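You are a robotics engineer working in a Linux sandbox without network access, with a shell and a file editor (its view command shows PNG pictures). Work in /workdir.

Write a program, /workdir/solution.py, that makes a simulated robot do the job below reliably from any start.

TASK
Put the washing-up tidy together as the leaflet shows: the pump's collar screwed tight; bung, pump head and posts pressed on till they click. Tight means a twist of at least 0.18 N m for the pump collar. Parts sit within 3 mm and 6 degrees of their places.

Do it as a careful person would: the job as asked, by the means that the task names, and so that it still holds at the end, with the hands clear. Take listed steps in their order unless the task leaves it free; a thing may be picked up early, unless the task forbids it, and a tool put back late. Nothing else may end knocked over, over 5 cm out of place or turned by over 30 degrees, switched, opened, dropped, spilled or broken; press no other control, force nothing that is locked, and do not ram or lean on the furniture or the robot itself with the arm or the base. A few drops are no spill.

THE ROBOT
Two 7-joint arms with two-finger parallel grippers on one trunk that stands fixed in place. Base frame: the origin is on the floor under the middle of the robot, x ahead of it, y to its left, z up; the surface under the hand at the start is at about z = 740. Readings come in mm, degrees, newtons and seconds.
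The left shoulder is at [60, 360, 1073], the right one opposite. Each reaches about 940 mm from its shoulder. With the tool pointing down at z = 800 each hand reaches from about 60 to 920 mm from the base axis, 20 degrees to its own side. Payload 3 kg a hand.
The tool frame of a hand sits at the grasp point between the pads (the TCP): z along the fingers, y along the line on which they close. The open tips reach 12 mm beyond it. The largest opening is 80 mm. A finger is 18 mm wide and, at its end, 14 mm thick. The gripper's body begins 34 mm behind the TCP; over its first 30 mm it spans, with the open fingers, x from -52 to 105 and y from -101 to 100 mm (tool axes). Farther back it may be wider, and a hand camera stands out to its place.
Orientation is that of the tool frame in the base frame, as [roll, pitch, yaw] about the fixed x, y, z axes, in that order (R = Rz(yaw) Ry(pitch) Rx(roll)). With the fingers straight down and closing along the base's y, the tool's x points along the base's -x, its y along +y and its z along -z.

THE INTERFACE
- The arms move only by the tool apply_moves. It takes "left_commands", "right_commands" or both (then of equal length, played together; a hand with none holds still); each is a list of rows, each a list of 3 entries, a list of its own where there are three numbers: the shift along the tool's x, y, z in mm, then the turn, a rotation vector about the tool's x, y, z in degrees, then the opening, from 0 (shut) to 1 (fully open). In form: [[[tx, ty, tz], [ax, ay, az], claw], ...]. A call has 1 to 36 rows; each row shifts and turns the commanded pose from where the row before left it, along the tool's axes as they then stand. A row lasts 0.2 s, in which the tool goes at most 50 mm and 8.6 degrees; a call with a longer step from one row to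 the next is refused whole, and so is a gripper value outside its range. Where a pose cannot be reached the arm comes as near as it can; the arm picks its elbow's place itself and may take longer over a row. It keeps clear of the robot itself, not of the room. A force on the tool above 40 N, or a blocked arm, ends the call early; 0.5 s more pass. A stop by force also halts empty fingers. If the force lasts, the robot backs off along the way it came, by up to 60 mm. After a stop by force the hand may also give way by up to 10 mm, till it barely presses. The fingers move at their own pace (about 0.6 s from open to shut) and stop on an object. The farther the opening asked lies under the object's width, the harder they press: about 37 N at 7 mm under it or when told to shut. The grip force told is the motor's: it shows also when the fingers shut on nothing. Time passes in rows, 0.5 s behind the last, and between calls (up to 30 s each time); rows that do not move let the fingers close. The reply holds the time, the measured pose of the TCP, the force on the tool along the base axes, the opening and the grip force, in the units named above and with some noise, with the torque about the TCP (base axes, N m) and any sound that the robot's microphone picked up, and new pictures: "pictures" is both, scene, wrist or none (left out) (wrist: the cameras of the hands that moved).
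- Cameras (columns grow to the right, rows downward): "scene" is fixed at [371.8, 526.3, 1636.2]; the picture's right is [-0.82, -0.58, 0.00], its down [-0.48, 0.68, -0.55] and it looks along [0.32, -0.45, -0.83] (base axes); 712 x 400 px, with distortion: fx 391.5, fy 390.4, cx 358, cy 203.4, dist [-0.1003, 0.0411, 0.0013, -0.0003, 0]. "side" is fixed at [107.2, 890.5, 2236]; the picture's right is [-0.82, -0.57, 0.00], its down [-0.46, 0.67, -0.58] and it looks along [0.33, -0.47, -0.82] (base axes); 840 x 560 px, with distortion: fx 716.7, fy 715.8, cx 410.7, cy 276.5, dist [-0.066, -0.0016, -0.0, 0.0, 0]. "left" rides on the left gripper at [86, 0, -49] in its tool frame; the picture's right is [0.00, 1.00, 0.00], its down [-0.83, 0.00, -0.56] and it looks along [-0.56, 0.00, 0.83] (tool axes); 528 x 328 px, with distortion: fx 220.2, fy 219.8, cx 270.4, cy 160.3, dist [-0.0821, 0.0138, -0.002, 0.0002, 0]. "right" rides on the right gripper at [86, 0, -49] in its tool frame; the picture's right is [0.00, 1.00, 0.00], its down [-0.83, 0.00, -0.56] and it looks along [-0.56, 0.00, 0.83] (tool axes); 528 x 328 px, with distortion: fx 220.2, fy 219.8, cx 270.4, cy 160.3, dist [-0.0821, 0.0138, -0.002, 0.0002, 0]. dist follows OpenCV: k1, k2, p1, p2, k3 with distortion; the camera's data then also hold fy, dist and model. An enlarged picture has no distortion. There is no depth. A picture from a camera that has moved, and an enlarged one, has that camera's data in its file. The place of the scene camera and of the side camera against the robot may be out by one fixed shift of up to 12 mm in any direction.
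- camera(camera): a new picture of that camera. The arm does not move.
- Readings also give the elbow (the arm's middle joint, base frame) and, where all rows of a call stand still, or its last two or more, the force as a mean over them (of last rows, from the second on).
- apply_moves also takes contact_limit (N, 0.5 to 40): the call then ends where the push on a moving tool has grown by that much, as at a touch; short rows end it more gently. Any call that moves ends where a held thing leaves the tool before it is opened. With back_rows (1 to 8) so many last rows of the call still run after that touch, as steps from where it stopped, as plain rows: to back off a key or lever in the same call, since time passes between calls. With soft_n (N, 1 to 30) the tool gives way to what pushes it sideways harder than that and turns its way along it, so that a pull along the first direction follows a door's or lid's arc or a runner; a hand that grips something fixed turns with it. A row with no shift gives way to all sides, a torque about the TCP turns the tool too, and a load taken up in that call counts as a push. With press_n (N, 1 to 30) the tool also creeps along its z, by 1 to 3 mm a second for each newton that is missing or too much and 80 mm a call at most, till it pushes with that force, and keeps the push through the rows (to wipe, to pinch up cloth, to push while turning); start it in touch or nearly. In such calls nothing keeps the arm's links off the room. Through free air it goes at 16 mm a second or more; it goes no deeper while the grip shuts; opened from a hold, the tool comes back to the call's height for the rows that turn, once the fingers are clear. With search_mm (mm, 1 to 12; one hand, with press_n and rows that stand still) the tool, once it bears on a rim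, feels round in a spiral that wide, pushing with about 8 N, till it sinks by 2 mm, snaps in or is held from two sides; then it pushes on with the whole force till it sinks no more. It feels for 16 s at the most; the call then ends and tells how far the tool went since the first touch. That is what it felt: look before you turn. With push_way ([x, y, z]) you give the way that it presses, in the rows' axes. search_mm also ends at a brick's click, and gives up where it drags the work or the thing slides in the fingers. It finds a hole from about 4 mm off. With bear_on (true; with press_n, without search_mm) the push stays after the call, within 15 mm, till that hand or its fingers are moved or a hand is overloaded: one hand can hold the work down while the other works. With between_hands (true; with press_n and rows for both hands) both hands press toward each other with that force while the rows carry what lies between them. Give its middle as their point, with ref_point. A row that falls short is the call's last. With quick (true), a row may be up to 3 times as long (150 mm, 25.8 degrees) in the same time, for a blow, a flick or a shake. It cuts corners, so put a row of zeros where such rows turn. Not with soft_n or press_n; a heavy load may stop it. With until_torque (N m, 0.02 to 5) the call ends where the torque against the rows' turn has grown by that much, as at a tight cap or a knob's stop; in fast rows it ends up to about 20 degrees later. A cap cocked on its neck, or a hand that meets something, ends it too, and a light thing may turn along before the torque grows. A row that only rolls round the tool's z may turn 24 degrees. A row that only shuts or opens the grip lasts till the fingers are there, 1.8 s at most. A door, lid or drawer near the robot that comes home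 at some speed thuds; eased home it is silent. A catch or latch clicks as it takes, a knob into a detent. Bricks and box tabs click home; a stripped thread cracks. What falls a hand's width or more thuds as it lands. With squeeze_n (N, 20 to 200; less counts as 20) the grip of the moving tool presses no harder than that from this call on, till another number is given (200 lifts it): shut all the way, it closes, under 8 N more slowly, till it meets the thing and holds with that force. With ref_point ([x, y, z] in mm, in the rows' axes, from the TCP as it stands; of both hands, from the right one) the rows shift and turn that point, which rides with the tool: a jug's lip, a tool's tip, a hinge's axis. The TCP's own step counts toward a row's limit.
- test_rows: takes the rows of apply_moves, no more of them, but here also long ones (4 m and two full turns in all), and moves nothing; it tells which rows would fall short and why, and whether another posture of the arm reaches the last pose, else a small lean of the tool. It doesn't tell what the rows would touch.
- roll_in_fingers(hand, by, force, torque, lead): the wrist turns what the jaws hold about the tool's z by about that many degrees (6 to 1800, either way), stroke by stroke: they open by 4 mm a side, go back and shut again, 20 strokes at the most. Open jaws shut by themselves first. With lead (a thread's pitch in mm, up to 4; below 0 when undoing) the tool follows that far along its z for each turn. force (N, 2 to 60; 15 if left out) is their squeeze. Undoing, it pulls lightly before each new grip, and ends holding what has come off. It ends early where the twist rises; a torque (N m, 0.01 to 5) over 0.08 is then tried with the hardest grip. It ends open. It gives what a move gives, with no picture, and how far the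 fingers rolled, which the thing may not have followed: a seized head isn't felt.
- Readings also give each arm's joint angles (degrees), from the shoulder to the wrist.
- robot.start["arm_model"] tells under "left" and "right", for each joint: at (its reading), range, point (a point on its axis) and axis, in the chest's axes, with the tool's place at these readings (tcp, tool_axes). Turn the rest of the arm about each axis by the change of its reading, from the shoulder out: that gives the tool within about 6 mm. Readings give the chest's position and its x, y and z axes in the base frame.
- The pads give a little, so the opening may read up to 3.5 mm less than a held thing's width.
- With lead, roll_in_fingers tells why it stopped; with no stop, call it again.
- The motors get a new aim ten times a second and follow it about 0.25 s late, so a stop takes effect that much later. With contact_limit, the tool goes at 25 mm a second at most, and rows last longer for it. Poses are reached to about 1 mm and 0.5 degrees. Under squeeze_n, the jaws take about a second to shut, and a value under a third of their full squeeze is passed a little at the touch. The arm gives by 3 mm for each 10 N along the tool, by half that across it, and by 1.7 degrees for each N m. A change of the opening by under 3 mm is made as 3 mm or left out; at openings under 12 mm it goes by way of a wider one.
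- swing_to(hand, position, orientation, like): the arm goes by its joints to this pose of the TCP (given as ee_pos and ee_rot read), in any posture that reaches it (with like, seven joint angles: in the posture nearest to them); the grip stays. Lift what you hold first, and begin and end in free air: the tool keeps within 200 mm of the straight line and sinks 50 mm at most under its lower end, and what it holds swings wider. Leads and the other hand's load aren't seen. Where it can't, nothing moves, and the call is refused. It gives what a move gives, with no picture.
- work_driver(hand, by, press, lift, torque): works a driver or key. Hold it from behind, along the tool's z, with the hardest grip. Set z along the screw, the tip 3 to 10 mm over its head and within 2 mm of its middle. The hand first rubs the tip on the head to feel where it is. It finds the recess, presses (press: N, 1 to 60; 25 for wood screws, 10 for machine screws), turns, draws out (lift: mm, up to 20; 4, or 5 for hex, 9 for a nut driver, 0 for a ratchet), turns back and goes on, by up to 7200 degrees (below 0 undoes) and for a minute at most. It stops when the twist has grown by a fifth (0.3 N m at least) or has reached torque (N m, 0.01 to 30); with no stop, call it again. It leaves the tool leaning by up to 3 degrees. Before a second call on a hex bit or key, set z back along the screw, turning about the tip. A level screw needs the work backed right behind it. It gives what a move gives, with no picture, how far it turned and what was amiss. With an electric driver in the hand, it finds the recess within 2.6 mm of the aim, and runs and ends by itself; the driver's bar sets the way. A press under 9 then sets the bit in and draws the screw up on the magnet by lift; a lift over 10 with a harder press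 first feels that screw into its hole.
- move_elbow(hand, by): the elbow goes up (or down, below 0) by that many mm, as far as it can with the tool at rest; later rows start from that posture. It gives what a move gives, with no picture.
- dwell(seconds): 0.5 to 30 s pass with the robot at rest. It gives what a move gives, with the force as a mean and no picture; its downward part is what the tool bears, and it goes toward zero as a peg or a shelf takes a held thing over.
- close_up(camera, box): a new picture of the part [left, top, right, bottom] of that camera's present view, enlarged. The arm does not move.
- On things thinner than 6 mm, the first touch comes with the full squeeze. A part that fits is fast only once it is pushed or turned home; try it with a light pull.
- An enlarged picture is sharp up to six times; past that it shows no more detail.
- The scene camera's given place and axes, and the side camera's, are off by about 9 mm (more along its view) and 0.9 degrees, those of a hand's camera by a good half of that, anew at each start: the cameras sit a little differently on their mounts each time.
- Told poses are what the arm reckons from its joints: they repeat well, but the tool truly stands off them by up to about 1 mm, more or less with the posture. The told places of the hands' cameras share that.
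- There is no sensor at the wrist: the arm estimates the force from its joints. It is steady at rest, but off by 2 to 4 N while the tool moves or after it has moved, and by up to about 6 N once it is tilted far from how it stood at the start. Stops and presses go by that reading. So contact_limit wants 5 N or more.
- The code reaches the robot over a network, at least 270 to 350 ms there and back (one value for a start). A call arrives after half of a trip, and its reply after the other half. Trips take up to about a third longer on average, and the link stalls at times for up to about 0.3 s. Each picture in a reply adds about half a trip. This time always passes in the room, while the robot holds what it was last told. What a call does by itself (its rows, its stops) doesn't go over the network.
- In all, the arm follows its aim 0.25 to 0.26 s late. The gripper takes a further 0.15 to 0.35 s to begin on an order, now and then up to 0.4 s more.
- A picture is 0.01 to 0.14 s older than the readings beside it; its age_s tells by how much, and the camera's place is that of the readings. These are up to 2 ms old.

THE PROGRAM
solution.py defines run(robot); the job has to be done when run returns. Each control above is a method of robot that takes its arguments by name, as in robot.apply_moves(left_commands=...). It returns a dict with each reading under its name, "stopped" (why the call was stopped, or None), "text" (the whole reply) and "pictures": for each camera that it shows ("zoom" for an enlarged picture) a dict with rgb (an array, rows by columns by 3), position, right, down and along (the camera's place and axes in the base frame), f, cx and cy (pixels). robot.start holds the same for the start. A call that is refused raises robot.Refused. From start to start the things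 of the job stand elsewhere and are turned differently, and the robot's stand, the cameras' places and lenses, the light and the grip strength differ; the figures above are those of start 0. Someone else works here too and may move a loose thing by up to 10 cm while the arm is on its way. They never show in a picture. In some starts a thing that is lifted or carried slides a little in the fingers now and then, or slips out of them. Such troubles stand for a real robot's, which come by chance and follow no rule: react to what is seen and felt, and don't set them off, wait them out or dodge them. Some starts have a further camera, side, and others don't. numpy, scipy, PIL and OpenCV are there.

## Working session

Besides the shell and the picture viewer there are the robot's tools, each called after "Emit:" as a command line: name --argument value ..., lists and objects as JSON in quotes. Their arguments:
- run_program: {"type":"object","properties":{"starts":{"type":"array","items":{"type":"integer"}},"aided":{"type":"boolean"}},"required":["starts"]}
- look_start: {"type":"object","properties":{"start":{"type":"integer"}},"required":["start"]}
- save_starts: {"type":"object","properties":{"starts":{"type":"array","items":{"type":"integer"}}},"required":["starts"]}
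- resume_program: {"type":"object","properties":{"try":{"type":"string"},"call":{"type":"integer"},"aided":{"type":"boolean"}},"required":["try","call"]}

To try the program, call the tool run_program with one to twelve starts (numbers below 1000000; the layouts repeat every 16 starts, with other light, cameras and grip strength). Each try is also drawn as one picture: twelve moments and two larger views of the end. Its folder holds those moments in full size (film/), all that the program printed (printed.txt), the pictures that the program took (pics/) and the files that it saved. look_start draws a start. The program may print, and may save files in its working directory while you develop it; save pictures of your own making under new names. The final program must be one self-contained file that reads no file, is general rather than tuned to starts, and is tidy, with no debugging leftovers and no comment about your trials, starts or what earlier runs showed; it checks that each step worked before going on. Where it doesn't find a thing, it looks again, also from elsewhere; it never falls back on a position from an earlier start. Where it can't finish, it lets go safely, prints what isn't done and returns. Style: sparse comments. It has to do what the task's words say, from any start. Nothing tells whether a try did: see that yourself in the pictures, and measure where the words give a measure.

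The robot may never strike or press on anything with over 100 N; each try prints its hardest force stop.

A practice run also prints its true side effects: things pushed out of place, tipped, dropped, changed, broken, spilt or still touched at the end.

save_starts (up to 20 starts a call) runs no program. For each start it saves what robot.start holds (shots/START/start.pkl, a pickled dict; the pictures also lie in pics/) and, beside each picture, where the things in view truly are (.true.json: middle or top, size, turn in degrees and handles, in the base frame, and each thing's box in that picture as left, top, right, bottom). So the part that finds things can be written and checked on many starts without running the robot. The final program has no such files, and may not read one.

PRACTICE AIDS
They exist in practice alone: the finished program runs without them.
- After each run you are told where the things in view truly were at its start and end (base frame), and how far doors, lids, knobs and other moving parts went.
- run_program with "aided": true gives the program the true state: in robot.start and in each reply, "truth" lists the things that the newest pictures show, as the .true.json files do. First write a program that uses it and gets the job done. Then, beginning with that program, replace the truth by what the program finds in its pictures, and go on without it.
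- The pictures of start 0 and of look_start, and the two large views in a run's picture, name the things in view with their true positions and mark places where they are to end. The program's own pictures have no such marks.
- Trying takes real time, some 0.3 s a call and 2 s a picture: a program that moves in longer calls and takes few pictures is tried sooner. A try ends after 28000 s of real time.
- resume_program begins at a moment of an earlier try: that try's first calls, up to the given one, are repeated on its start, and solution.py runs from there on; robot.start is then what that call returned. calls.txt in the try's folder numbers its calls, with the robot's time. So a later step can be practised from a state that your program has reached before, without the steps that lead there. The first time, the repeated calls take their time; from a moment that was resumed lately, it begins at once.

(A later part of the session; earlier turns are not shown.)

View /workdir/runs/006_start8/film.png

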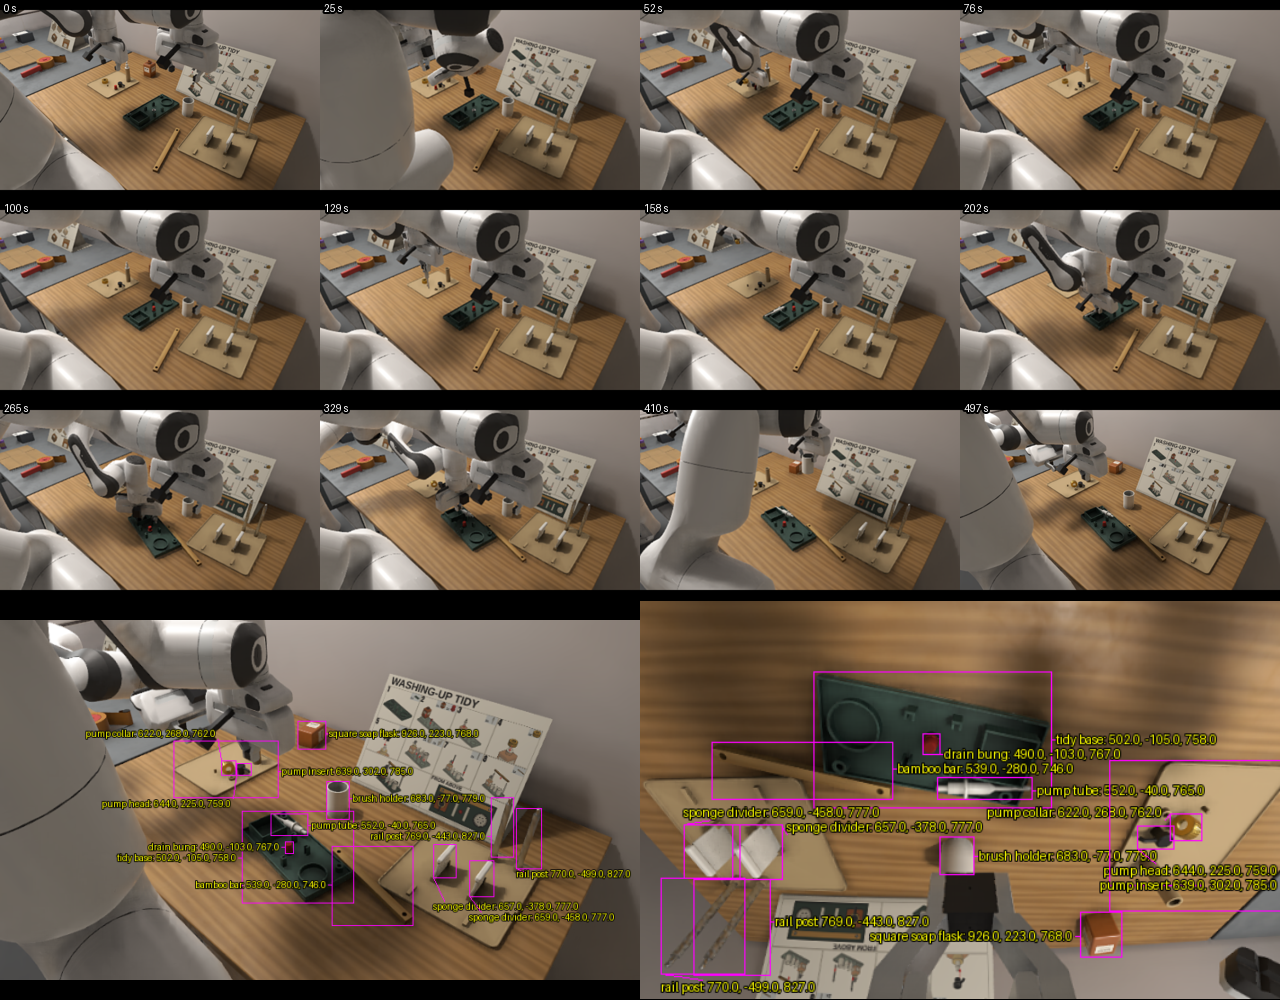

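```bash
cd /workdir; ls -la; ls runs; cat src/a_geom.py; cat explore_lib.py
```

```text
total 112
drwxr-xr-x  8 agent agent 4096 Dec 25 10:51 .
drwxr-xr-x 22 root  root  4096 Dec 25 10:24 ..
-rw-r--r--  1 agent agent 5707 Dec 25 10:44 dev.py
-rw-r--r--  1 agent agent 2306 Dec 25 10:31 explore_lib.py
-rw-r--r--  1 agent agent  585 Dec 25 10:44 m1.py
-rw-r--r--  1 agent agent 2396 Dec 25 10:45 m2.py
-rw-r--r--  1 agent agent 1014 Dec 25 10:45 m3.py
-rw-r--r--  1 agent agent  993 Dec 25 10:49 m4.py
-rw-r--r--  1 agent agent 1371 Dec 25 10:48 m5.py
-rw-r--r--  1 agent agent 3538 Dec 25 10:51 m6.py
-rw-r--r--  1 agent agent  706 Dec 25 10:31 mont.py
-rw-r--r--  1 agent agent  794 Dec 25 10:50 o1
-rw-r--r--  1 agent agent  795 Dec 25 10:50 o2
-rw-r--r--  1 agent agent 1483 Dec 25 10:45 par_base.pkl
-rw-r--r--  1 agent agent 3304 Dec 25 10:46 par_base2.pkl
-rw-r--r--  1 agent agent 3345 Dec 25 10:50 par_base3_18.6.pkl
-rw-r--r--  1 agent agent 3345 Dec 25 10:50 par_base3_19.3.pkl
-rw-r--r--  1 agent agent 3345 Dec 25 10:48 par_base3_20.5.pkl
drwxr-xr-x  2 agent agent 4096 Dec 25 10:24 pics
drwxr-xr-x  8 agent agent 4096 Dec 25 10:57 runs
drwxr-xr-x 18 agent agent 4096 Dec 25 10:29 shots
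-rw-r--r--  1 agent agent 7360 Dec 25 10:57 solution.py
drwxr-xr-x  2 agent agent 4096 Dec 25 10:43 src
drwxr-xr-x  3 agent agent 4096 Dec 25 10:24 start0
-rw-r--r--  1 agent agent  681 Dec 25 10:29 tt.py
drwxr-xr-x  2 agent agent 4096 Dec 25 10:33 v
002_start0
003_start0
004_start8
005_start0
006_start0
006_start8
"""Assembles the washing-up tidy. Lengths are mm, angles degrees, poses 4x4 matrices."""
import itertools

import cv2
import numpy as np
from scipy.spatial.transform import Rotation

UP = np.array([0.0, 0.0, 1.0])


# ---------------------------------------------------------------- poses

def shift(x=0.0, y=0.0, z=0.0):
    T = np.eye(4)
    T[:3, 3] = x, y, z
    return T


def turn(axis, angle):
    i, j = {"x": (1, 2), "y": (2, 0), "z": (0, 1)}[axis]
    c, s = np.cos(np.radians(angle)), np.sin(np.radians(angle))
    T = np.eye(4)
    T[i, i], T[i, j], T[j, i], T[j, j] = c, -s, s, c
    return T


def pose(R, p):
    T = np.eye(4)
    T[:3, :3], T[:3, 3] = R, p
    return T


def inv(T):
    return pose(T[:3, :3].T, -T[:3, :3].T @ T[:3, 3])


def apply(T, points):
    return np.asarray(points, float) @ T[:3, :3].T + T[:3, 3]


def rotation(vector):
    return Rotation.from_rotvec(vector, degrees=True).as_matrix()


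def rotvec(R):
    return Rotation.from_matrix(R[:3, :3]).as_rotvec(degrees=True)


def step(d):
    return pose(rotation(d[3:]), d[:3])


def unstep(T):
    return np.r_[T[:3, 3], rotvec(T)]


def unit(v):
    return v / np.maximum(np.linalg.norm(v, axis=-1, keepdims=True), 1e-9)


def angle(a, b):
    return float(np.degrees(np.arccos(np.clip(unit(a) @ unit(b), -1, 1))))


def aligning(a, b):
    """The least rotation that takes direction a to b."""
    axis = np.cross(a, b)
    if np.linalg.norm(axis) < 1e-9:
        axis = np.cross(a, [0.6, 0.8, 0.01])
    return rotation(unit(axis) * angle(a, b))


def heading(v):
    return float(np.degrees(np.arctan2(v[1], v[0])))


def wrap(a, period=360):
    return (a + period / 2) % period - period / 2


def gap(A, B):
    d = unstep(inv(A) @ B)
    return np.linalg.norm(d[:3]), np.linalg.norm(d[3:])


# ---------------------------------------------------------------- solids

def spread(length, pitch):
    n = max(1, int(round(length / pitch)))
    return (np.arange(n) + 0.5) / n


class Box:
    def __init__(self, x, y, z, radius=0.0, frame=np.eye(4)):
        limits = np.array([x, y, z], float)
        self.frame = frame @ shift(*limits.mean(1))
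        self.half = np.abs(limits[:, 1] - limits[:, 0]) / 2
        self.radius = radius

    def edges(self, eye, pitch):
        core = self.half - self.radius
        points, tangents = [], []
        for k in range(3):
            i, j = (k + 1) % 3, (k + 2) % 3
            along = (spread(2 * core[k], pitch) * 2 - 1) * core[k]
            for a, b in itertools.product((-1, 1), repeat=2):
                corner = np.array([a * core[i], b * core[j]])
                offsets = [np.zeros(2)]
                if self.radius:
                    v = eye[[i, j]] - corner
                    half = np.arccos(min(1, self.radius / np.linalg.norm(v)))
                    limbs = np.arctan2(v[1], v[0]) + np.array([-half, half])
                    offsets = [n for n in np.c_[np.cos(limbs), np.sin(limbs)] if n[0] * a > 0 and n[1] * b > 0]
                for n in offsets:
                    p = np.zeros((len(along), 3))
                    p[:, k], p[:, [i, j]] = along, corner + n * self.radius
                    points.append(p)
                    tangents.append(np.tile(np.eye(3)[k], (len(p), 1)))
        return np.vstack(points + [np.zeros((0, 3))]), np.vstack(tangents + [np.zeros((0, 3))])

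    def hit(self, eye, rays):
        half = np.maximum(self.half - 0.05 - 0.45 * self.radius, 0.01)
        rays = np.where(np.abs(rays) < 1e-9, 1e-9, rays)
        a, b = (-half - eye) / rays, (half - eye) / rays
        near, far = np.minimum(a, b).max(1), np.maximum(a, b).min(1)
        return np.where((near < far) & (near > 0), near, np.inf)

    def distance(self, p):
        q = np.abs(p) - self.half + self.radius
        return np.linalg.norm(np.maximum(q, 0), axis=-1) + np.minimum(q.max(-1), 0) - self.radius

    def hulls(self):
        return [np.array(list(itertools.product((-1, 1), repeat=3))) * (self.half - 0.3 * self.radius)]

    def skin(self, pitch):
        axes = [np.linspace(-h, h, int(2 * h / pitch) + 2) for h in self.half - 0.25 * self.radius]
        p = np.stack(np.meshgrid(*axes), -1).reshape(-1, 3)
        return p[(np.abs(p) > self.half - 0.25 * self.radius - 1e-6).any(1)]


class Lathe:
    """A solid turned about z from a profile of (radius, z) corners."""

    def __init__(self, profile, frame=np.eye(4)):
        self.frame = frame
        self.profile = np.array(profile, float)
        self.sides = np.c_[self.profile[:-1], self.profile[1:]]
        self.half = np.array([self.profile[:, 0].max()] * 2 + [np.abs(self.profile[:, 1]).max()])
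        self.drums = [(max(r0, r1), min(z0, z1), max(z0, z1)) for r0, z0, r1, z1 in self.sides if z1 > z0]

    @staticmethod
    def ring(r, z, a):
        return np.c_[r * np.cos(a), r * np.sin(a), np.broadcast_to(z, np.broadcast(r, z, a).shape)]

    def edges(self, eye, pitch):
        points, tangents = [], []
        for r, z in self.profile:
            if r > 0:
                a = spread(max(2 * np.pi * r, 12 * pitch), pitch) * 2 * np.pi
                points.append(self.ring(r, z, a))
                tangents.append(self.ring(1, 0, a + np.pi / 2))
        for r0, z0, r1, z1 in self.sides:
            if z1 - z0 > 1.2:
                c = (r0 + (eye[2] - z0) * (r1 - r0) / (z1 - z0)) / max(np.hypot(*eye[:2]), 1e-6)
                if abs(c) < 1:
                    s = spread(z1 - z0, pitch * 0.7)
                    for a in np.arctan2(eye[1], eye[0]) + np.array([-1, 1]) * np.arccos(c):
                        points.append(self.ring(r0 + s * (r1 - r0), z0 + s * (z1 - z0), a))
                        tangents.append(np.tile(unit(self.ring(r1 - r0, z1 - z0, a)), (len(s), 1)))
        return np.vstack(points), np.vstack(tangents)

    def hit(self, eye, rays):
        best = np.full(len(rays), np.inf)
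        dz = np.where(np.abs(rays[:, 2]) < 1e-9, 1e-9, rays[:, 2])
        dd, ed, ee = (rays[:, :2] ** 2).sum(1), rays[:, :2] @ eye[:2], eye[:2] @ eye[:2]
        for r0, z0, r1, z1 in self.sides:
            if abs(z1 - z0) < 1e-6:
                t = (z0 - eye[2]) / dz
                rr = ee + 2 * t * ed + t * t * dd
                found = [(t, (rr >= min(r0, r1) ** 2) & (rr <= max(r0, r1) ** 2))]
            else:
                slope = (r1 - r0) / (z1 - z0)
                r = r0 + slope * (eye[2] - z0) - 0.02 * np.sign(z1 - z0)
                a, b, c = dd - (slope * dz) ** 2 + 1e-12, ed - r * slope * dz, ee - r * r
                root = np.sqrt(np.maximum(b * b - a * c, 0))
                found = [(t, (root > 0) & ((eye[2] + t * dz - z0) * (eye[2] + t * dz - z1) <= 0))
                         for t in ((-b - root) / a, (-b + root) / a)]
            for t, on in found:
                best = np.where(on & (t > 0) & (t < best), t, best)
        return best

    def distance(self, p):
        radial, best = np.hypot(p[..., 0], p[..., 1]), np.inf
        for r, z0, z1 in self.drums:
            a, b = radial - r, np.maximum(z0 - p[..., 2], p[..., 2] - z1)
            best = np.minimum(best, np.hypot(np.maximum(a, 0), np.maximum(b, 0)) + np.minimum(np.maximum(a, b), 0))
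        return best

    def hulls(self):
        a = np.arange(16) * np.pi / 8
        return [np.r_[self.ring(r0, z0, a), self.ring(r1, z1, a)] for r0, z0, r1, z1 in self.sides if z1 > z0]

    def skin(self, pitch):
        points = []
        for r0, z0, r1, z1 in self.sides:
            for s in np.linspace(0, 1, int(np.hypot(r1 - r0, z1 - z0) / pitch) + 2)[:-1]:
                r = r0 + s * (r1 - r0)
                a = spread(2 * np.pi * r, min(pitch, r + 0.1)) * 2 * np.pi
                points.append(self.ring(r, z0 + s * (z1 - z0), a))
        return np.vstack(points)


def rod(radius, z0, z1, frame=np.eye(4)):
    return Lathe([(0, z0), (radius, z0), (radius, z1), (0, z1)], frame)


class Shape:
    def __init__(self, *solids):
        self.solids = solids
        self.backs = [inv(s.frame) for s in solids]
        self.hulls = [apply(s.frame, h) for s in solids for h in s.hulls()]
        self.corners = np.vstack(self.hulls)
        self.middle = (self.corners.min(0) + self.corners.max(0)) / 2
        self.reach = np.linalg.norm(self.corners - self.middle, axis=1).max()
        self.skins = {}

    def skin(self, pitch):
        if pitch not in self.skins:
            p = np.vstack([apply(s.frame, s.skin(pitch)) for s in self.solids])
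            self.skins[pitch] = p[np.unique(np.round(p / (0.5 * pitch)), axis=0, return_index=True)[1]]
        return self.skins[pitch]

    def distance(self, points):
        return np.min([s.distance(apply(b, points)) for s, b in zip(self.solids, self.backs)], axis=0)

    def hides(self, eye, points, slack=0.4):
        length = np.linalg.norm(points - eye, axis=1)
        rays = (points - eye) / length[:, None]
        hidden = np.zeros(len(points), bool)
        for solid, back in zip(self.solids, self.backs):
            e, r = apply(back, eye), rays @ back[:3, :3].T
            near = np.flatnonzero(~hidden & (e @ e - (r @ e) ** 2 < solid.half @ solid.half))
            if len(near):
                hidden[near] = solid.hit(e, r[near]) < length[near] - slack
        return hidden

    def edges(self, eye, pitch):
        """Points and tangents of the creases and outlines that are seen from the eye."""
        points, tangents = [], []
        for solid, back in zip(self.solids, self.backs):
            p, t = solid.edges(apply(back, eye), pitch)
            points.append(apply(solid.frame, p))
            tangents.append(t @ solid.frame[:3, :3].T)
        points, tangents = np.vstack(points), np.vstack(tangents)
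        seen = ~self.hides(eye, points)
        return points[seen], tangents[seen]
import numpy as np, pickle, cv2
from scipy.spatial.transform import Rotation as Rot
D=np.diag([-1.,1,-1])
def Rz(a): return Rot.from_euler('z',a,degrees=True).as_matrix()
def Ry(a): return Rot.from_euler('y',a,degrees=True).as_matrix()
def Rx(a): return Rot.from_euler('x',a,degrees=True).as_matrix()
class X:
    def __init__(s,robot):
        s.robot=robot; s.r=robot.start; s.shots={}; s.cam={h:robot.start['pictures'].get(h) for h in('left','right','scene','side')}
    def pose(s,h):
        r=s.r; return np.array(r[h+'_ee_pos']), Rot.from_euler('xyz',r[h+'_ee_rot'],degrees=True).as_matrix()
    def move(s,h,p,R,g=1.0,**kw):
        p=np.array(p,float)
        p0,R0=s.pose(h)
        rv=Rot.from_matrix(R0.T@R).as_rotvec()
        n=int(max(np.ceil(np.linalg.norm(p-p0)/45),np.ceil(np.degrees(np.linalg.norm(rv))/8),1))
        rows=[];Rc=R0
        for i in range(n):
            rows.append([list(Rc.T@((p-p0)/n)),list(np.degrees(rv/n)),g])
            Rc=Rc@Rot.from_rotvec(rv/n).as_matrix()
        rows.append([[0,0,0],[0,0,0],g])
        s.r=s.robot.apply_moves(**{h+'_commands':rows},pictures='none',**kw)
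        p1,R1=s.pose(h)
        print(h,'->',p.round(1),'err',(p1-p).round(1),np.degrees(Rot.from_matrix(R1@R.T).as_rotvec()).round(1),s.r['stopped'],s.r[h+'_joint angles'])
    def shot(s,name,cam):
        r=s.robot.camera(camera=cam)
        p=r['pictures'][cam]; s.shots[name]=p; s.cam[cam]=p
        cv2.imwrite(name+'.png',p['rgb'][:,:,::-1])
        return p
    def zoom(s,name,cam,P,k):
        c=s.cam[cam]; d=np.array(P)-c['position']
        x,y=d@c['right']/(d@c['along']),d@c['down']/(d@c['along'])
        r2=x*x+y*y; m=1+c['dist'][0]*r2+c['dist'][1]*r2*r2
        u,v=c['cx']+c['f']*x*m,c['cy']+c['f']*y*m
        H,W=c['rgb'].shape[:2]
        u=np.clip(u,W/k/2,W-W/k/2);v=np.clip(v,H/k/2,H-H/k/2)
        r=s.robot.close_up(camera=cam,box=[u-W/k/2,v-H/k/2,u+W/k/2,v+H/k/2])
        p=r['pictures']['zoom']; s.shots[name]=p
        cv2.imwrite(name+'.png',p['rgb'][:,:,::-1])
    def view(s,h,P,dist,yaw=0,pitch=0,off=0):
        R=Rz(yaw)@Ry(-pitch)@D
        a=np.radians(34.2-off)
        d=R@np.array([-np.sin(a),0,np.cos(a)])
        c=np.array(P)-d*dist
        s.move(h,c-R@np.array([86,0,-49.]),R)
    def save(s): pickle.dump(s.shots,open('shots.pkl','wb'))
```

```bash
cd /workdir; cat dev.py; cat mont.py; cat tt.py; cat solution.py
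```

```text
import pickle,sys,numpy as np,cv2
sys.path.insert(0,'/workdir/src')
from a_geom import *
np.set_printoptions(suppress=True,precision=2,linewidth=200)
class V:
    def __init__(s,p,name=''):
        s.name=name; s.rgb=p['rgb']; s.img=cv2.GaussianBlur(p['rgb'].astype(np.float32),(0,0),.6)
        s.f=p['f']; s.c=np.array([p['cx'],p['cy']])-.5
        R=np.c_[p['right'],p['down'],p['along']]; u,_,vt=np.linalg.svd(R)
        s.told=pose(u@vt,p['position']); s.hand=p.get('hand'); s.tool=p.get('tool')
    def proj(s,T,P):
        q=apply(inv(T),P); return q[:,:2]/q[:,2:]*s.f+s.c, q[:,2]
def load(run):
    S=pickle.load(open(f'/workdir/runs/{run}/shots.pkl','rb'))
    return {k:V(p,k) for k,p in S.items() if 'dist' not in p}
def search(v,uv,n,L):
    t=np.c_[-n[:,1],n[:,0]]; k=np.arange(-L-1.5,L+1.6,.5)
    pr=0
    for o in(-2,-1,0,1,2):
        m=(uv[:,None]+k[None,:,None]*n[:,None]+o*t[:,None]).astype(np.float32)
        pr=pr+cv2.remap(v.img,m[...,0],m[...,1],cv2.INTER_CUBIC,borderMode=cv2.BORDER_REPLICATE)/5
    g=np.linalg.norm(pr[:,2:]-pr[:,:-2],axis=2); k=k[1:-1]
    pk=(g[:,1:-1]>=g[:,2:])&(g[:,1:-1]>g[:,:-2])
    sc=np.where(pk,g[:,1:-1]/(g[:,1:-1]+8)*np.exp(-.5*(k[1:-1]/(.6*L))**2),0)
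    j=sc.argmax(1)+1; i=np.arange(len(j))
    a,b,c=g[i,j-1],g[i,j],g[i,j+1]
    off=k[j]+.5*.5*(a-c)/np.minimum(a-2*b+c,-1e-6)
    w=np.where(sc.max(1)>0,np.clip((b-2)/8,0,1),0)
    return np.where(w>0,off,0),w
def raw_edges(shape,eye,pitch):
    P,Tn=[],[]
    for so,b in zip(shape.solids,shape.backs):
        p,t=so.edges(apply(b,eye),pitch); P.append(apply(so.frame,p)); Tn.append(t@so.frame[:3,:3].T)
    return np.vstack(P),np.vstack(Tn)
import a_geom
class Frozen:
    """record / replay sample counts so that perturbed shapes have the same samples"""
    def __init__(s): s.orig=a_geom.spread
    def record(s):
        s.log=[]
        def f(l,p): r=s.orig(l,p); s.log.append(r); return r
        a_geom.spread=f
    def replay(s):
        it=iter(s.log); a_geom.spread=lambda l,p: next(it)
    def done(s): a_geom.spread=s.orig
def bundle(objs,par,sig,sched,verbose=True,px=7):
    """objs: list of (build(par)->(shape,T), views, keys).  par: dict of floats; camera terms '<hand>0..5'; per view terms '<view>@0..5'"""
    keys=[k for k in par if sig.get(k,0)>0]; p0=dict(par); ix={k:i for i,k in enumerate(keys)}
    def cam(v,par):
        T=v.told@step(np.array([par.get(f'{v.hand}{i}',0) for i in range(6)]))
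        g=getattr(v,'group',v.name)
        if f'{g}@0' in par: T=T@step(np.array([par.get(f'{g}@{i}',0) for i in range(6)]))
        return T
    for L in sched:
        H=np.diag([1/sig[k]**2 for k in keys]); b=np.array([(p0[k]-par[k])/sig[k]**2 for k in keys]); stats=[]
        for build,views,oks in objs:
            oks=[k for k in oks if k in ix]
            sh,T=build(par); pert={k:build({**par,k:par[k]+1e-3}) for k in oks}
            for v in views:
                C=cam(v,par); eye=apply(inv(T),C[:3,3]); pitch=px*np.linalg.norm(eye-sh.middle)/v.f
                fr=Frozen(); fr.record(); P,t=raw_edges(sh,eye,pitch); fr.done()
                uv,z=v.proj(C,apply(T,P)); uv2,_=v.proj(C,apply(T,P+.1*t))
                h,w_=v.img.shape[:2]
                ok=~sh.hides(eye,P)&(z>10)&(uv[:,0]>5)&(uv[:,1]>5)&(uv[:,0]<w_-6)&(uv[:,1]<h-6)
                if hasattr(v,'occ'):
                    for osh,oT in v.occ(par): ok&=~osh.hides(apply(inv(oT),C[:3,3]),apply(inv(oT)@T,P))
                if ok.sum()<5: continue
                d=unit(uv2-uv)[ok]; n=np.c_[-d[:,1],d[:,0]]; uv=uv[ok]
                off,w=search(v,uv,n,L)
                J=np.zeros((len(uv),len(keys)))
                for k in oks:
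                    s2,T2=pert[k]; fr.replay()
                    try: P2,_=raw_edges(s2,apply(inv(T2),C[:3,3]),pitch)
                    except StopIteration: P2=P[:1]
                    fr.done()
                    if len(P2)==len(P): J[:,ix[k]]=((v.proj(C,apply(T2,P2[ok]))[0]-uv)*n).sum(1)/1e-3
                g=getattr(v,'group',v.name)
                for k in [f'{v.hand}{i}' for i in range(6)]+[f'{g}@{i}' for i in range(6)]:
                    if k in ix: J[:,ix[k]]=((v.proj(cam(v,{**par,k:par[k]+1e-3}),apply(T,P[ok]))[0]-uv)*n).sum(1)/1e-3
                s=max(.5,L/4); ww=w/(1+(off/s)**2)**2/s**2*.3
                H+=J.T@(J*ww[:,None]); b+=J.T@(ww*off); stats.append((np.median(np.abs(off[w>.5])) if (w>.5).any() else 9,((np.abs(off)<1)&(w>.3)).mean()))
        dx=np.linalg.solve(H,b)
        for k in keys: par[k]+=dx[ix[k]]
        if verbose: print(L,np.mean(stats,0),np.abs(dx).max().round(3))
    sd=np.sqrt(np.diag(np.linalg.inv(H)))
    return cam,{k:sd[ix[k]] for k in keys}
def overlay(v,C,items,sc=1,px=4,col=(255,0,255)):
    im=cv2.resize(v.rgb[:,:,::-1],None,fx=sc,fy=sc,interpolation=cv2.INTER_CUBIC)
    for sh,T in items:
        eye=apply(inv(T),C[:3,3]); P,t=sh.edges(eye,px*np.linalg.norm(eye-sh.middle)/v.f)
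        uv,z=v.proj(C,apply(T,P))
        for u in np.round((uv[z>0]+.5)*sc-.5).astype(int):
            if 0<=u[0]<im.shape[1] and 0<=u[1]<im.shape[0]: im[u[1]:u[1]+1+(sc>1.6),u[0]:u[0]+1+(sc>1.6)]=col
    im=im[::-1,::-1].copy(); cv2.putText(im,v.name,(3,14),0,.5,(0,255,255),1)
    return im
def sheet(ims,cols,f='/workdir/v/a.png'):
    ims=list(ims)
    while len(ims)%cols: ims.append(ims[0]*0)
    cv2.imwrite(f,np.vstack([np.hstack(ims[i:i+cols]) for i in range(0,len(ims),cols)]))
def ortho(v,C,T,z,xr,yr,res):
    xs=np.arange(xr[0],xr[1],res); ys=np.arange(yr[1],yr[0],-res); X,Y=np.meshgrid(xs,ys)
    uv,_=v.proj(C,apply(T,np.c_[X.ravel(),Y.ravel(),np.full(X.size,z)])); uv=uv.reshape(*X.shape,2).astype(np.float32)
    return cv2.remap(v.rgb[:,:,::-1],uv[...,0],uv[...,1],cv2.INTER_CUBIC)
import sys,cv2,numpy as np,glob
# mont.py dir cols [r] names...
d=sys.argv[1]; cols=int(sys.argv[2]); a=sys.argv[3:]; rot=False; sc=1
if a[0]=='r': rot=True; a=a[1:]
if a[0].startswith('x'): sc=float(a[0][1:]); a=a[1:]
fs=[]
for n in a: fs+=sorted(glob.glob(f'{d}/{n}.png')+glob.glob(f'{d}/{n}.jpg'))
ims=[]
for f in fs:
    im=cv2.imread(f)
    if rot: im=im[::-1,::-1].copy()
    im=cv2.resize(im,(int(528*sc),int(328*sc)),interpolation=cv2.INTER_CUBIC if sc>1 else cv2.INTER_AREA)
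    cv2.putText(im,f.split('/')[-1][:-4],(3,14),0,.5,(0,255,255),1)
    ims.append(im)
while len(ims)%cols: ims.append(ims[0]*0)
cv2.imwrite('v/a.png',np.vstack([np.hstack(ims[i:i+cols]) for i in range(0,len(ims),cols)]))
import json,glob,pickle
for s in range(16):
    d=pickle.load(open(f'shots/{s}/start.pkl','rb'))
    print('---',s,list(d['pictures']),d['left_ee_pos'],d['right_ee_pos'],d['chest position'],d['pictures']['scene']['position'])
    seen={}
    for f in glob.glob(f'shots/{s}/pics/*.true.json'):
        for t in json.load(open(f))['things']:
            seen[(t['name'],tuple(t['centre']))]=t
    for k,t in sorted(seen.items()):
        print('  %-20s'%t['name'],[int(v) for v in t['centre']],[int(v) for v in t['size']],int(t['yaw']),t['tilt'],[int(v) for v in t['foot_top_z']], {a:b for a,b in t.items() if a not in('name','centre','size','yaw','tilt','foot_top_z','box')} or '')
import numpy as np, pickle, cv2
from scipy.spatial.transform import Rotation as Rot
D=np.diag([-1.,1,-1])
def Rz(a): return Rot.from_euler('z',a,degrees=True).as_matrix()
def Ry(a): return Rot.from_euler('y',a,degrees=True).as_matrix()
def Rx(a): return Rot.from_euler('x',a,degrees=True).as_matrix()
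class X:
    def __init__(s,robot):
        s.robot=robot; s.r=robot.start; s.shots={}; s.cam={h:robot.start['pictures'].get(h) for h in('left','right','scene','side')}
    def pose(s,h):
        r=s.r; return np.array(r[h+'_ee_pos']), Rot.from_euler('xyz',r[h+'_ee_rot'],degrees=True).as_matrix()
    def move(s,h,p,R,g=1.0,**kw):
        p=np.array(p,float)
        p0,R0=s.pose(h)
        rv=Rot.from_matrix(R0.T@R).as_rotvec()
        n=int(max(np.ceil(np.linalg.norm(p-p0)/45),np.ceil(np.degrees(np.linalg.norm(rv))/8),1))
        rows=[];Rc=R0
        for i in range(n):
            rows.append([list(Rc.T@((p-p0)/n)),list(np.degrees(rv/n)),g])
            Rc=Rc@Rot.from_rotvec(rv/n).as_matrix()
        rows.append([[0,0,0],[0,0,0],g])
        s.r=s.robot.apply_moves(**{h+'_commands':rows},pictures='none',**kw)
        p1,R1=s.pose(h)
        print(h,'->',p.round(1),'err',(p1-p).round(1),np.degrees(Rot.from_matrix(R1@R.T).as_rotvec()).round(1),s.r['stopped'],s.r[h+'_joint angles'])
    def shot(s,name,cam):
        r=s.robot.camera(camera=cam)
        p=r['pictures'][cam]; s.shots[name]=p; s.cam[cam]=p
        cv2.imwrite(name+'.png',p['rgb'][:,:,::-1])
        return p
    def zoom(s,name,cam,P,k):
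        c=s.cam[cam]; d=np.array(P)-c['position']
        x,y=d@c['right']/(d@c['along']),d@c['down']/(d@c['along'])
        r2=x*x+y*y; m=1+c['dist'][0]*r2+c['dist'][1]*r2*r2
        u,v=c['cx']+c['f']*x*m,c['cy']+c['f']*y*m
        H,W=c['rgb'].shape[:2]
        u=np.clip(u,W/k/2,W-W/k/2);v=np.clip(v,H/k/2,H-H/k/2)
        r=s.robot.close_up(camera=cam,box=[u-W/k/2,v-H/k/2,u+W/k/2,v+H/k/2])
        p=r['pictures']['zoom']; s.shots[name]=p
        cv2.imwrite(name+'.png',p['rgb'][:,:,::-1])
    def view(s,h,P,dist,yaw=0,pitch=0,off=0):
        R=Rz(yaw)@Ry(-pitch)@D
        a=np.radians(34.2-off)
        d=R@np.array([-np.sin(a),0,np.cos(a)])
        c=np.array(P)-d*dist
        s.move(h,c-R@np.array([86,0,-49.]),R)
    def save(s): pickle.dump(s.shots,open('shots.pkl','wb'))
def run(robot):
    x=X(robot); G={'left':1.,'right':1.}
    def mv(h,p,R=None,g=None,**kw):
        if g is not None: G[h]=g/80
        x.move(h,p,x.pose(h)[1] if R is None else R,G[h],**kw)
    def rep(h,tag):
        r=x.r; ex={k:v for k,v in r.items() if not k.startswith(('left_','right_','chest','left joints','right joints')) and k not in('text','pictures','clock','truth','stopped')}
        print('  ',tag,r[h+'_ee_pos'],r[h+'_ee_rot'],'F',r[h+'_force'],'T',r[h+'_wrist_torque'],'w',r[h+'_grip_width'],r[h+'_gripper_force'],r['stopped'],ex)
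    def rows(h,rs,tag='',**kw):
        x.r=robot.apply_moves(**{h+'_commands':rs},pictures='none',**kw); rep(h,tag)
    def grip(h,w):
        G[h]=w/80; rows(h,[[[0,0,0],[0,0,0],G[h]]]*2,'grip')
    def down(h,d,lim=5,st=3):
        R=x.pose(h)[1]; n=int(np.ceil(d/st))
        rows(h,[[list(R.T@[0,0,-d/n]),[0,0,0],G[h]]]*n,'down',contact_limit=lim)
    def press(h,f,n=6,**kw):
        R=x.pose(h)[1]
        rows(h,[[[0,0,0],[0,0,0],G[h]]]*n,f'press{f}',press_n=f,push_way=list(R.T@[0,0,-1]),**kw)
    def up(h,z):
        p,R=x.pose(h); mv(h,[p[0],p[1],z])
    def z(n,h,P,k):
        x.zoom(n,h,P,k); x.shots[n].update(hand=h,tool=x.pose(h),w=x.r[h+'_grip_width'],tools={a:x.pose(a) for a in G},ws={a:x.r[a+'_grip_width'] for a in G})
    def truth(names):
        r=robot.camera(camera='side'); print('   truth',[(t['name'],t['centre'],t['yaw'],t['tilt']) for t in r['truth'] if any(n in t['name'] for n in names)])
    if robot.start['left_ee_pos'][1]>200:
        B=np.array([735,61,0.]); R=Rz(4)
        c=B+Rz(-176)@[25.7,-12.3,0]
        mv('left',[c[0],c[1],900],R@D,80); mv('left',[c[0],c[1],772]); rep('left','at'); grip('left',0)
        up('left',790); x.r=robot.dwell(seconds=1); rep('left','weight'); truth(['base'])
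        mv('left',[560,100,790]); mv('left',[520,30,790],Rz(-60)@D); truth(['base']); down('left',25); grip('left',80); up('left',950); truth(['base'])
        return
    B=np.array([596.1,-48.25,740]); RB=Rz(-3.15)
    def at(u,v,w): return B+RB@[u,v,w]
    def show(name,h,R,depth,ks):
        o='right' if h=='left' else 'left'; s=1 if h=='left' else -1
        x.r=robot.dwell(seconds=1); rep(h,'held')
        mv(h,[450,s*60,1000.],R)
        mv(o,[450,-s*70,1010.],Rz(90*s)@Ry(-50)@D,80)
        x.shot('full'+h,h); x.shot('full'+o,o)
        for i,a in enumerate([0,-s*90]):
            if a: mv(h,[450,s*60,1000.],Rz(a)@R)
            for j,(d,k) in enumerate(zip(depth,ks)):
                z(f'{name}_o{i}{j}',o,[450,s*60,1000-d],k)
                if i==0: z(f'{name}_h{j}',h,[450,s*60,1000-d],k*.6)
        mv(o,[400,-s*350,1050.],D); mv(h,[450,s*60,1000.],R)
    def pick(h,p,R,w,zz=1000):
        mv(h,[p[0],p[1],zz],R,w); mv(h,[p[0],p[1],p[2]+30]); mv(h,p); grip(h,0); up(h,zz)
    def over(h,p,R):
        mv(h,[p[0],p[1],1000],R); mv(h,p+[0,0,20]); mv(h,p)
    L,Rr='left','right'
    mv(Rr,[400,-350,1050.],D)
    t=Ry(-15)
    pick(L,np.array([854.3,213,810]),Rz(6)@t@D,80); show('flask',L,Rz(6)@t@D,[20],[1.7])
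    over(L,at(-90,-12.3,36+70+4),Rz(-3.15)@t@D); down(L,35); press(L,5); grip(L,75); up(L,1000); truth(['flask'])
    pick(L,np.array([607.5,235,769]),D,30); show('bung',L,D,[8],[6])
    over(L,at(0,-12.3,20.3+23+4),D); down(L,14)
    for f in(5,10,15,20,25): press(L,f)
    grip(L,26); up(L,1000); truth(['bung'])
    pick(L,np.array([713.3,250,749+100]),D,40); show('tube',L,D,[0,45,85],[4,4,4])
    over(L,at(-90,-12.3,12.5+95+100+4),D); down(L,100,st=4); press(L,5); grip(L,40); up(L,1000); truth(['tube'])
    pick(L,np.array([615.6,344.3,759]),D,56); show('collar',L,D,[5],[5])
    over(L,at(-90,-12.3,12.5+95+37+14+4),D); down(L,60); press(L,5)
    for i in range(14):
        rows(L,[[[0,0,0],[0,0,10 ],0]]*12,'turn',press_n=5,until_torque=.25)
        if x.r['stopped']: break
        rows(L,[[[0,0,0],[0,0,0],.6]]*3+[[[0,0,0],[0,0,-20],.6]]*6+[[[0,0,0],[0,0,0],0]]*3,'back')
    x.r=robot.dwell(seconds=1); rep(L,'tight')
    grip(L,56); up(L,1000); truth(['collar','base','flask'])
    pick(L,np.array([643,239.6,769]),Rz(-86)@D,40); show('head',L,Rz(-86)@D,[10],[4])
    over(L,at(-90,-12.3,12.5+95+37+24+4),Rz(-93.15)@D); down(L,24)
    for f in(5,10,15,20,25): press(L,f)
    grip(L,44); up(L,1000); truth(['head'])
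    mv(L,[400,350,1050.],D)
    R0=Rz(8)@D
    pick(Rr,np.array([603.1,-354.4,745+60]),R0,36); show('div',Rr,R0,[25],[2.7])
    over(Rr,at(25.7,-12.3,37+60+4),Rz(86.85)@Ry(0)@D+0) if 0 else None
    over(Rr,np.array([603.1,-354.4,745+60+16]),R0); down(Rr,20); grip(Rr,36); up(Rr,1000)
    pick(Rr,np.array([696.9,-180.1,740+70]),D,76); show('cup',Rr,D,[30],[2.2])
    over(Rr,at(90,-12.3,23.3+70+4),D); down(Rr,20); press(Rr,5); grip(Rr,70); up(Rr,1000); truth(['brush'])
    pick(Rr,np.array([722.2,-408.9,746+138]),Rz(98)@D,36,1020); show('post',Rr,D,[-10,60,128],[4,4,4])
    over(Rr,at(107.6,43,26.5+138+4),D); down(Rr,24)
    for f in(5,10,15,20,25): press(Rr,f)
    grip(Rr,36); up(Rr,1000); truth(['post'])
    pick(Rr,np.array([466,-253,754.]),Rz(18)@D,40); show('bar',Rr,D,[7],[1.2])
    x.save()
```

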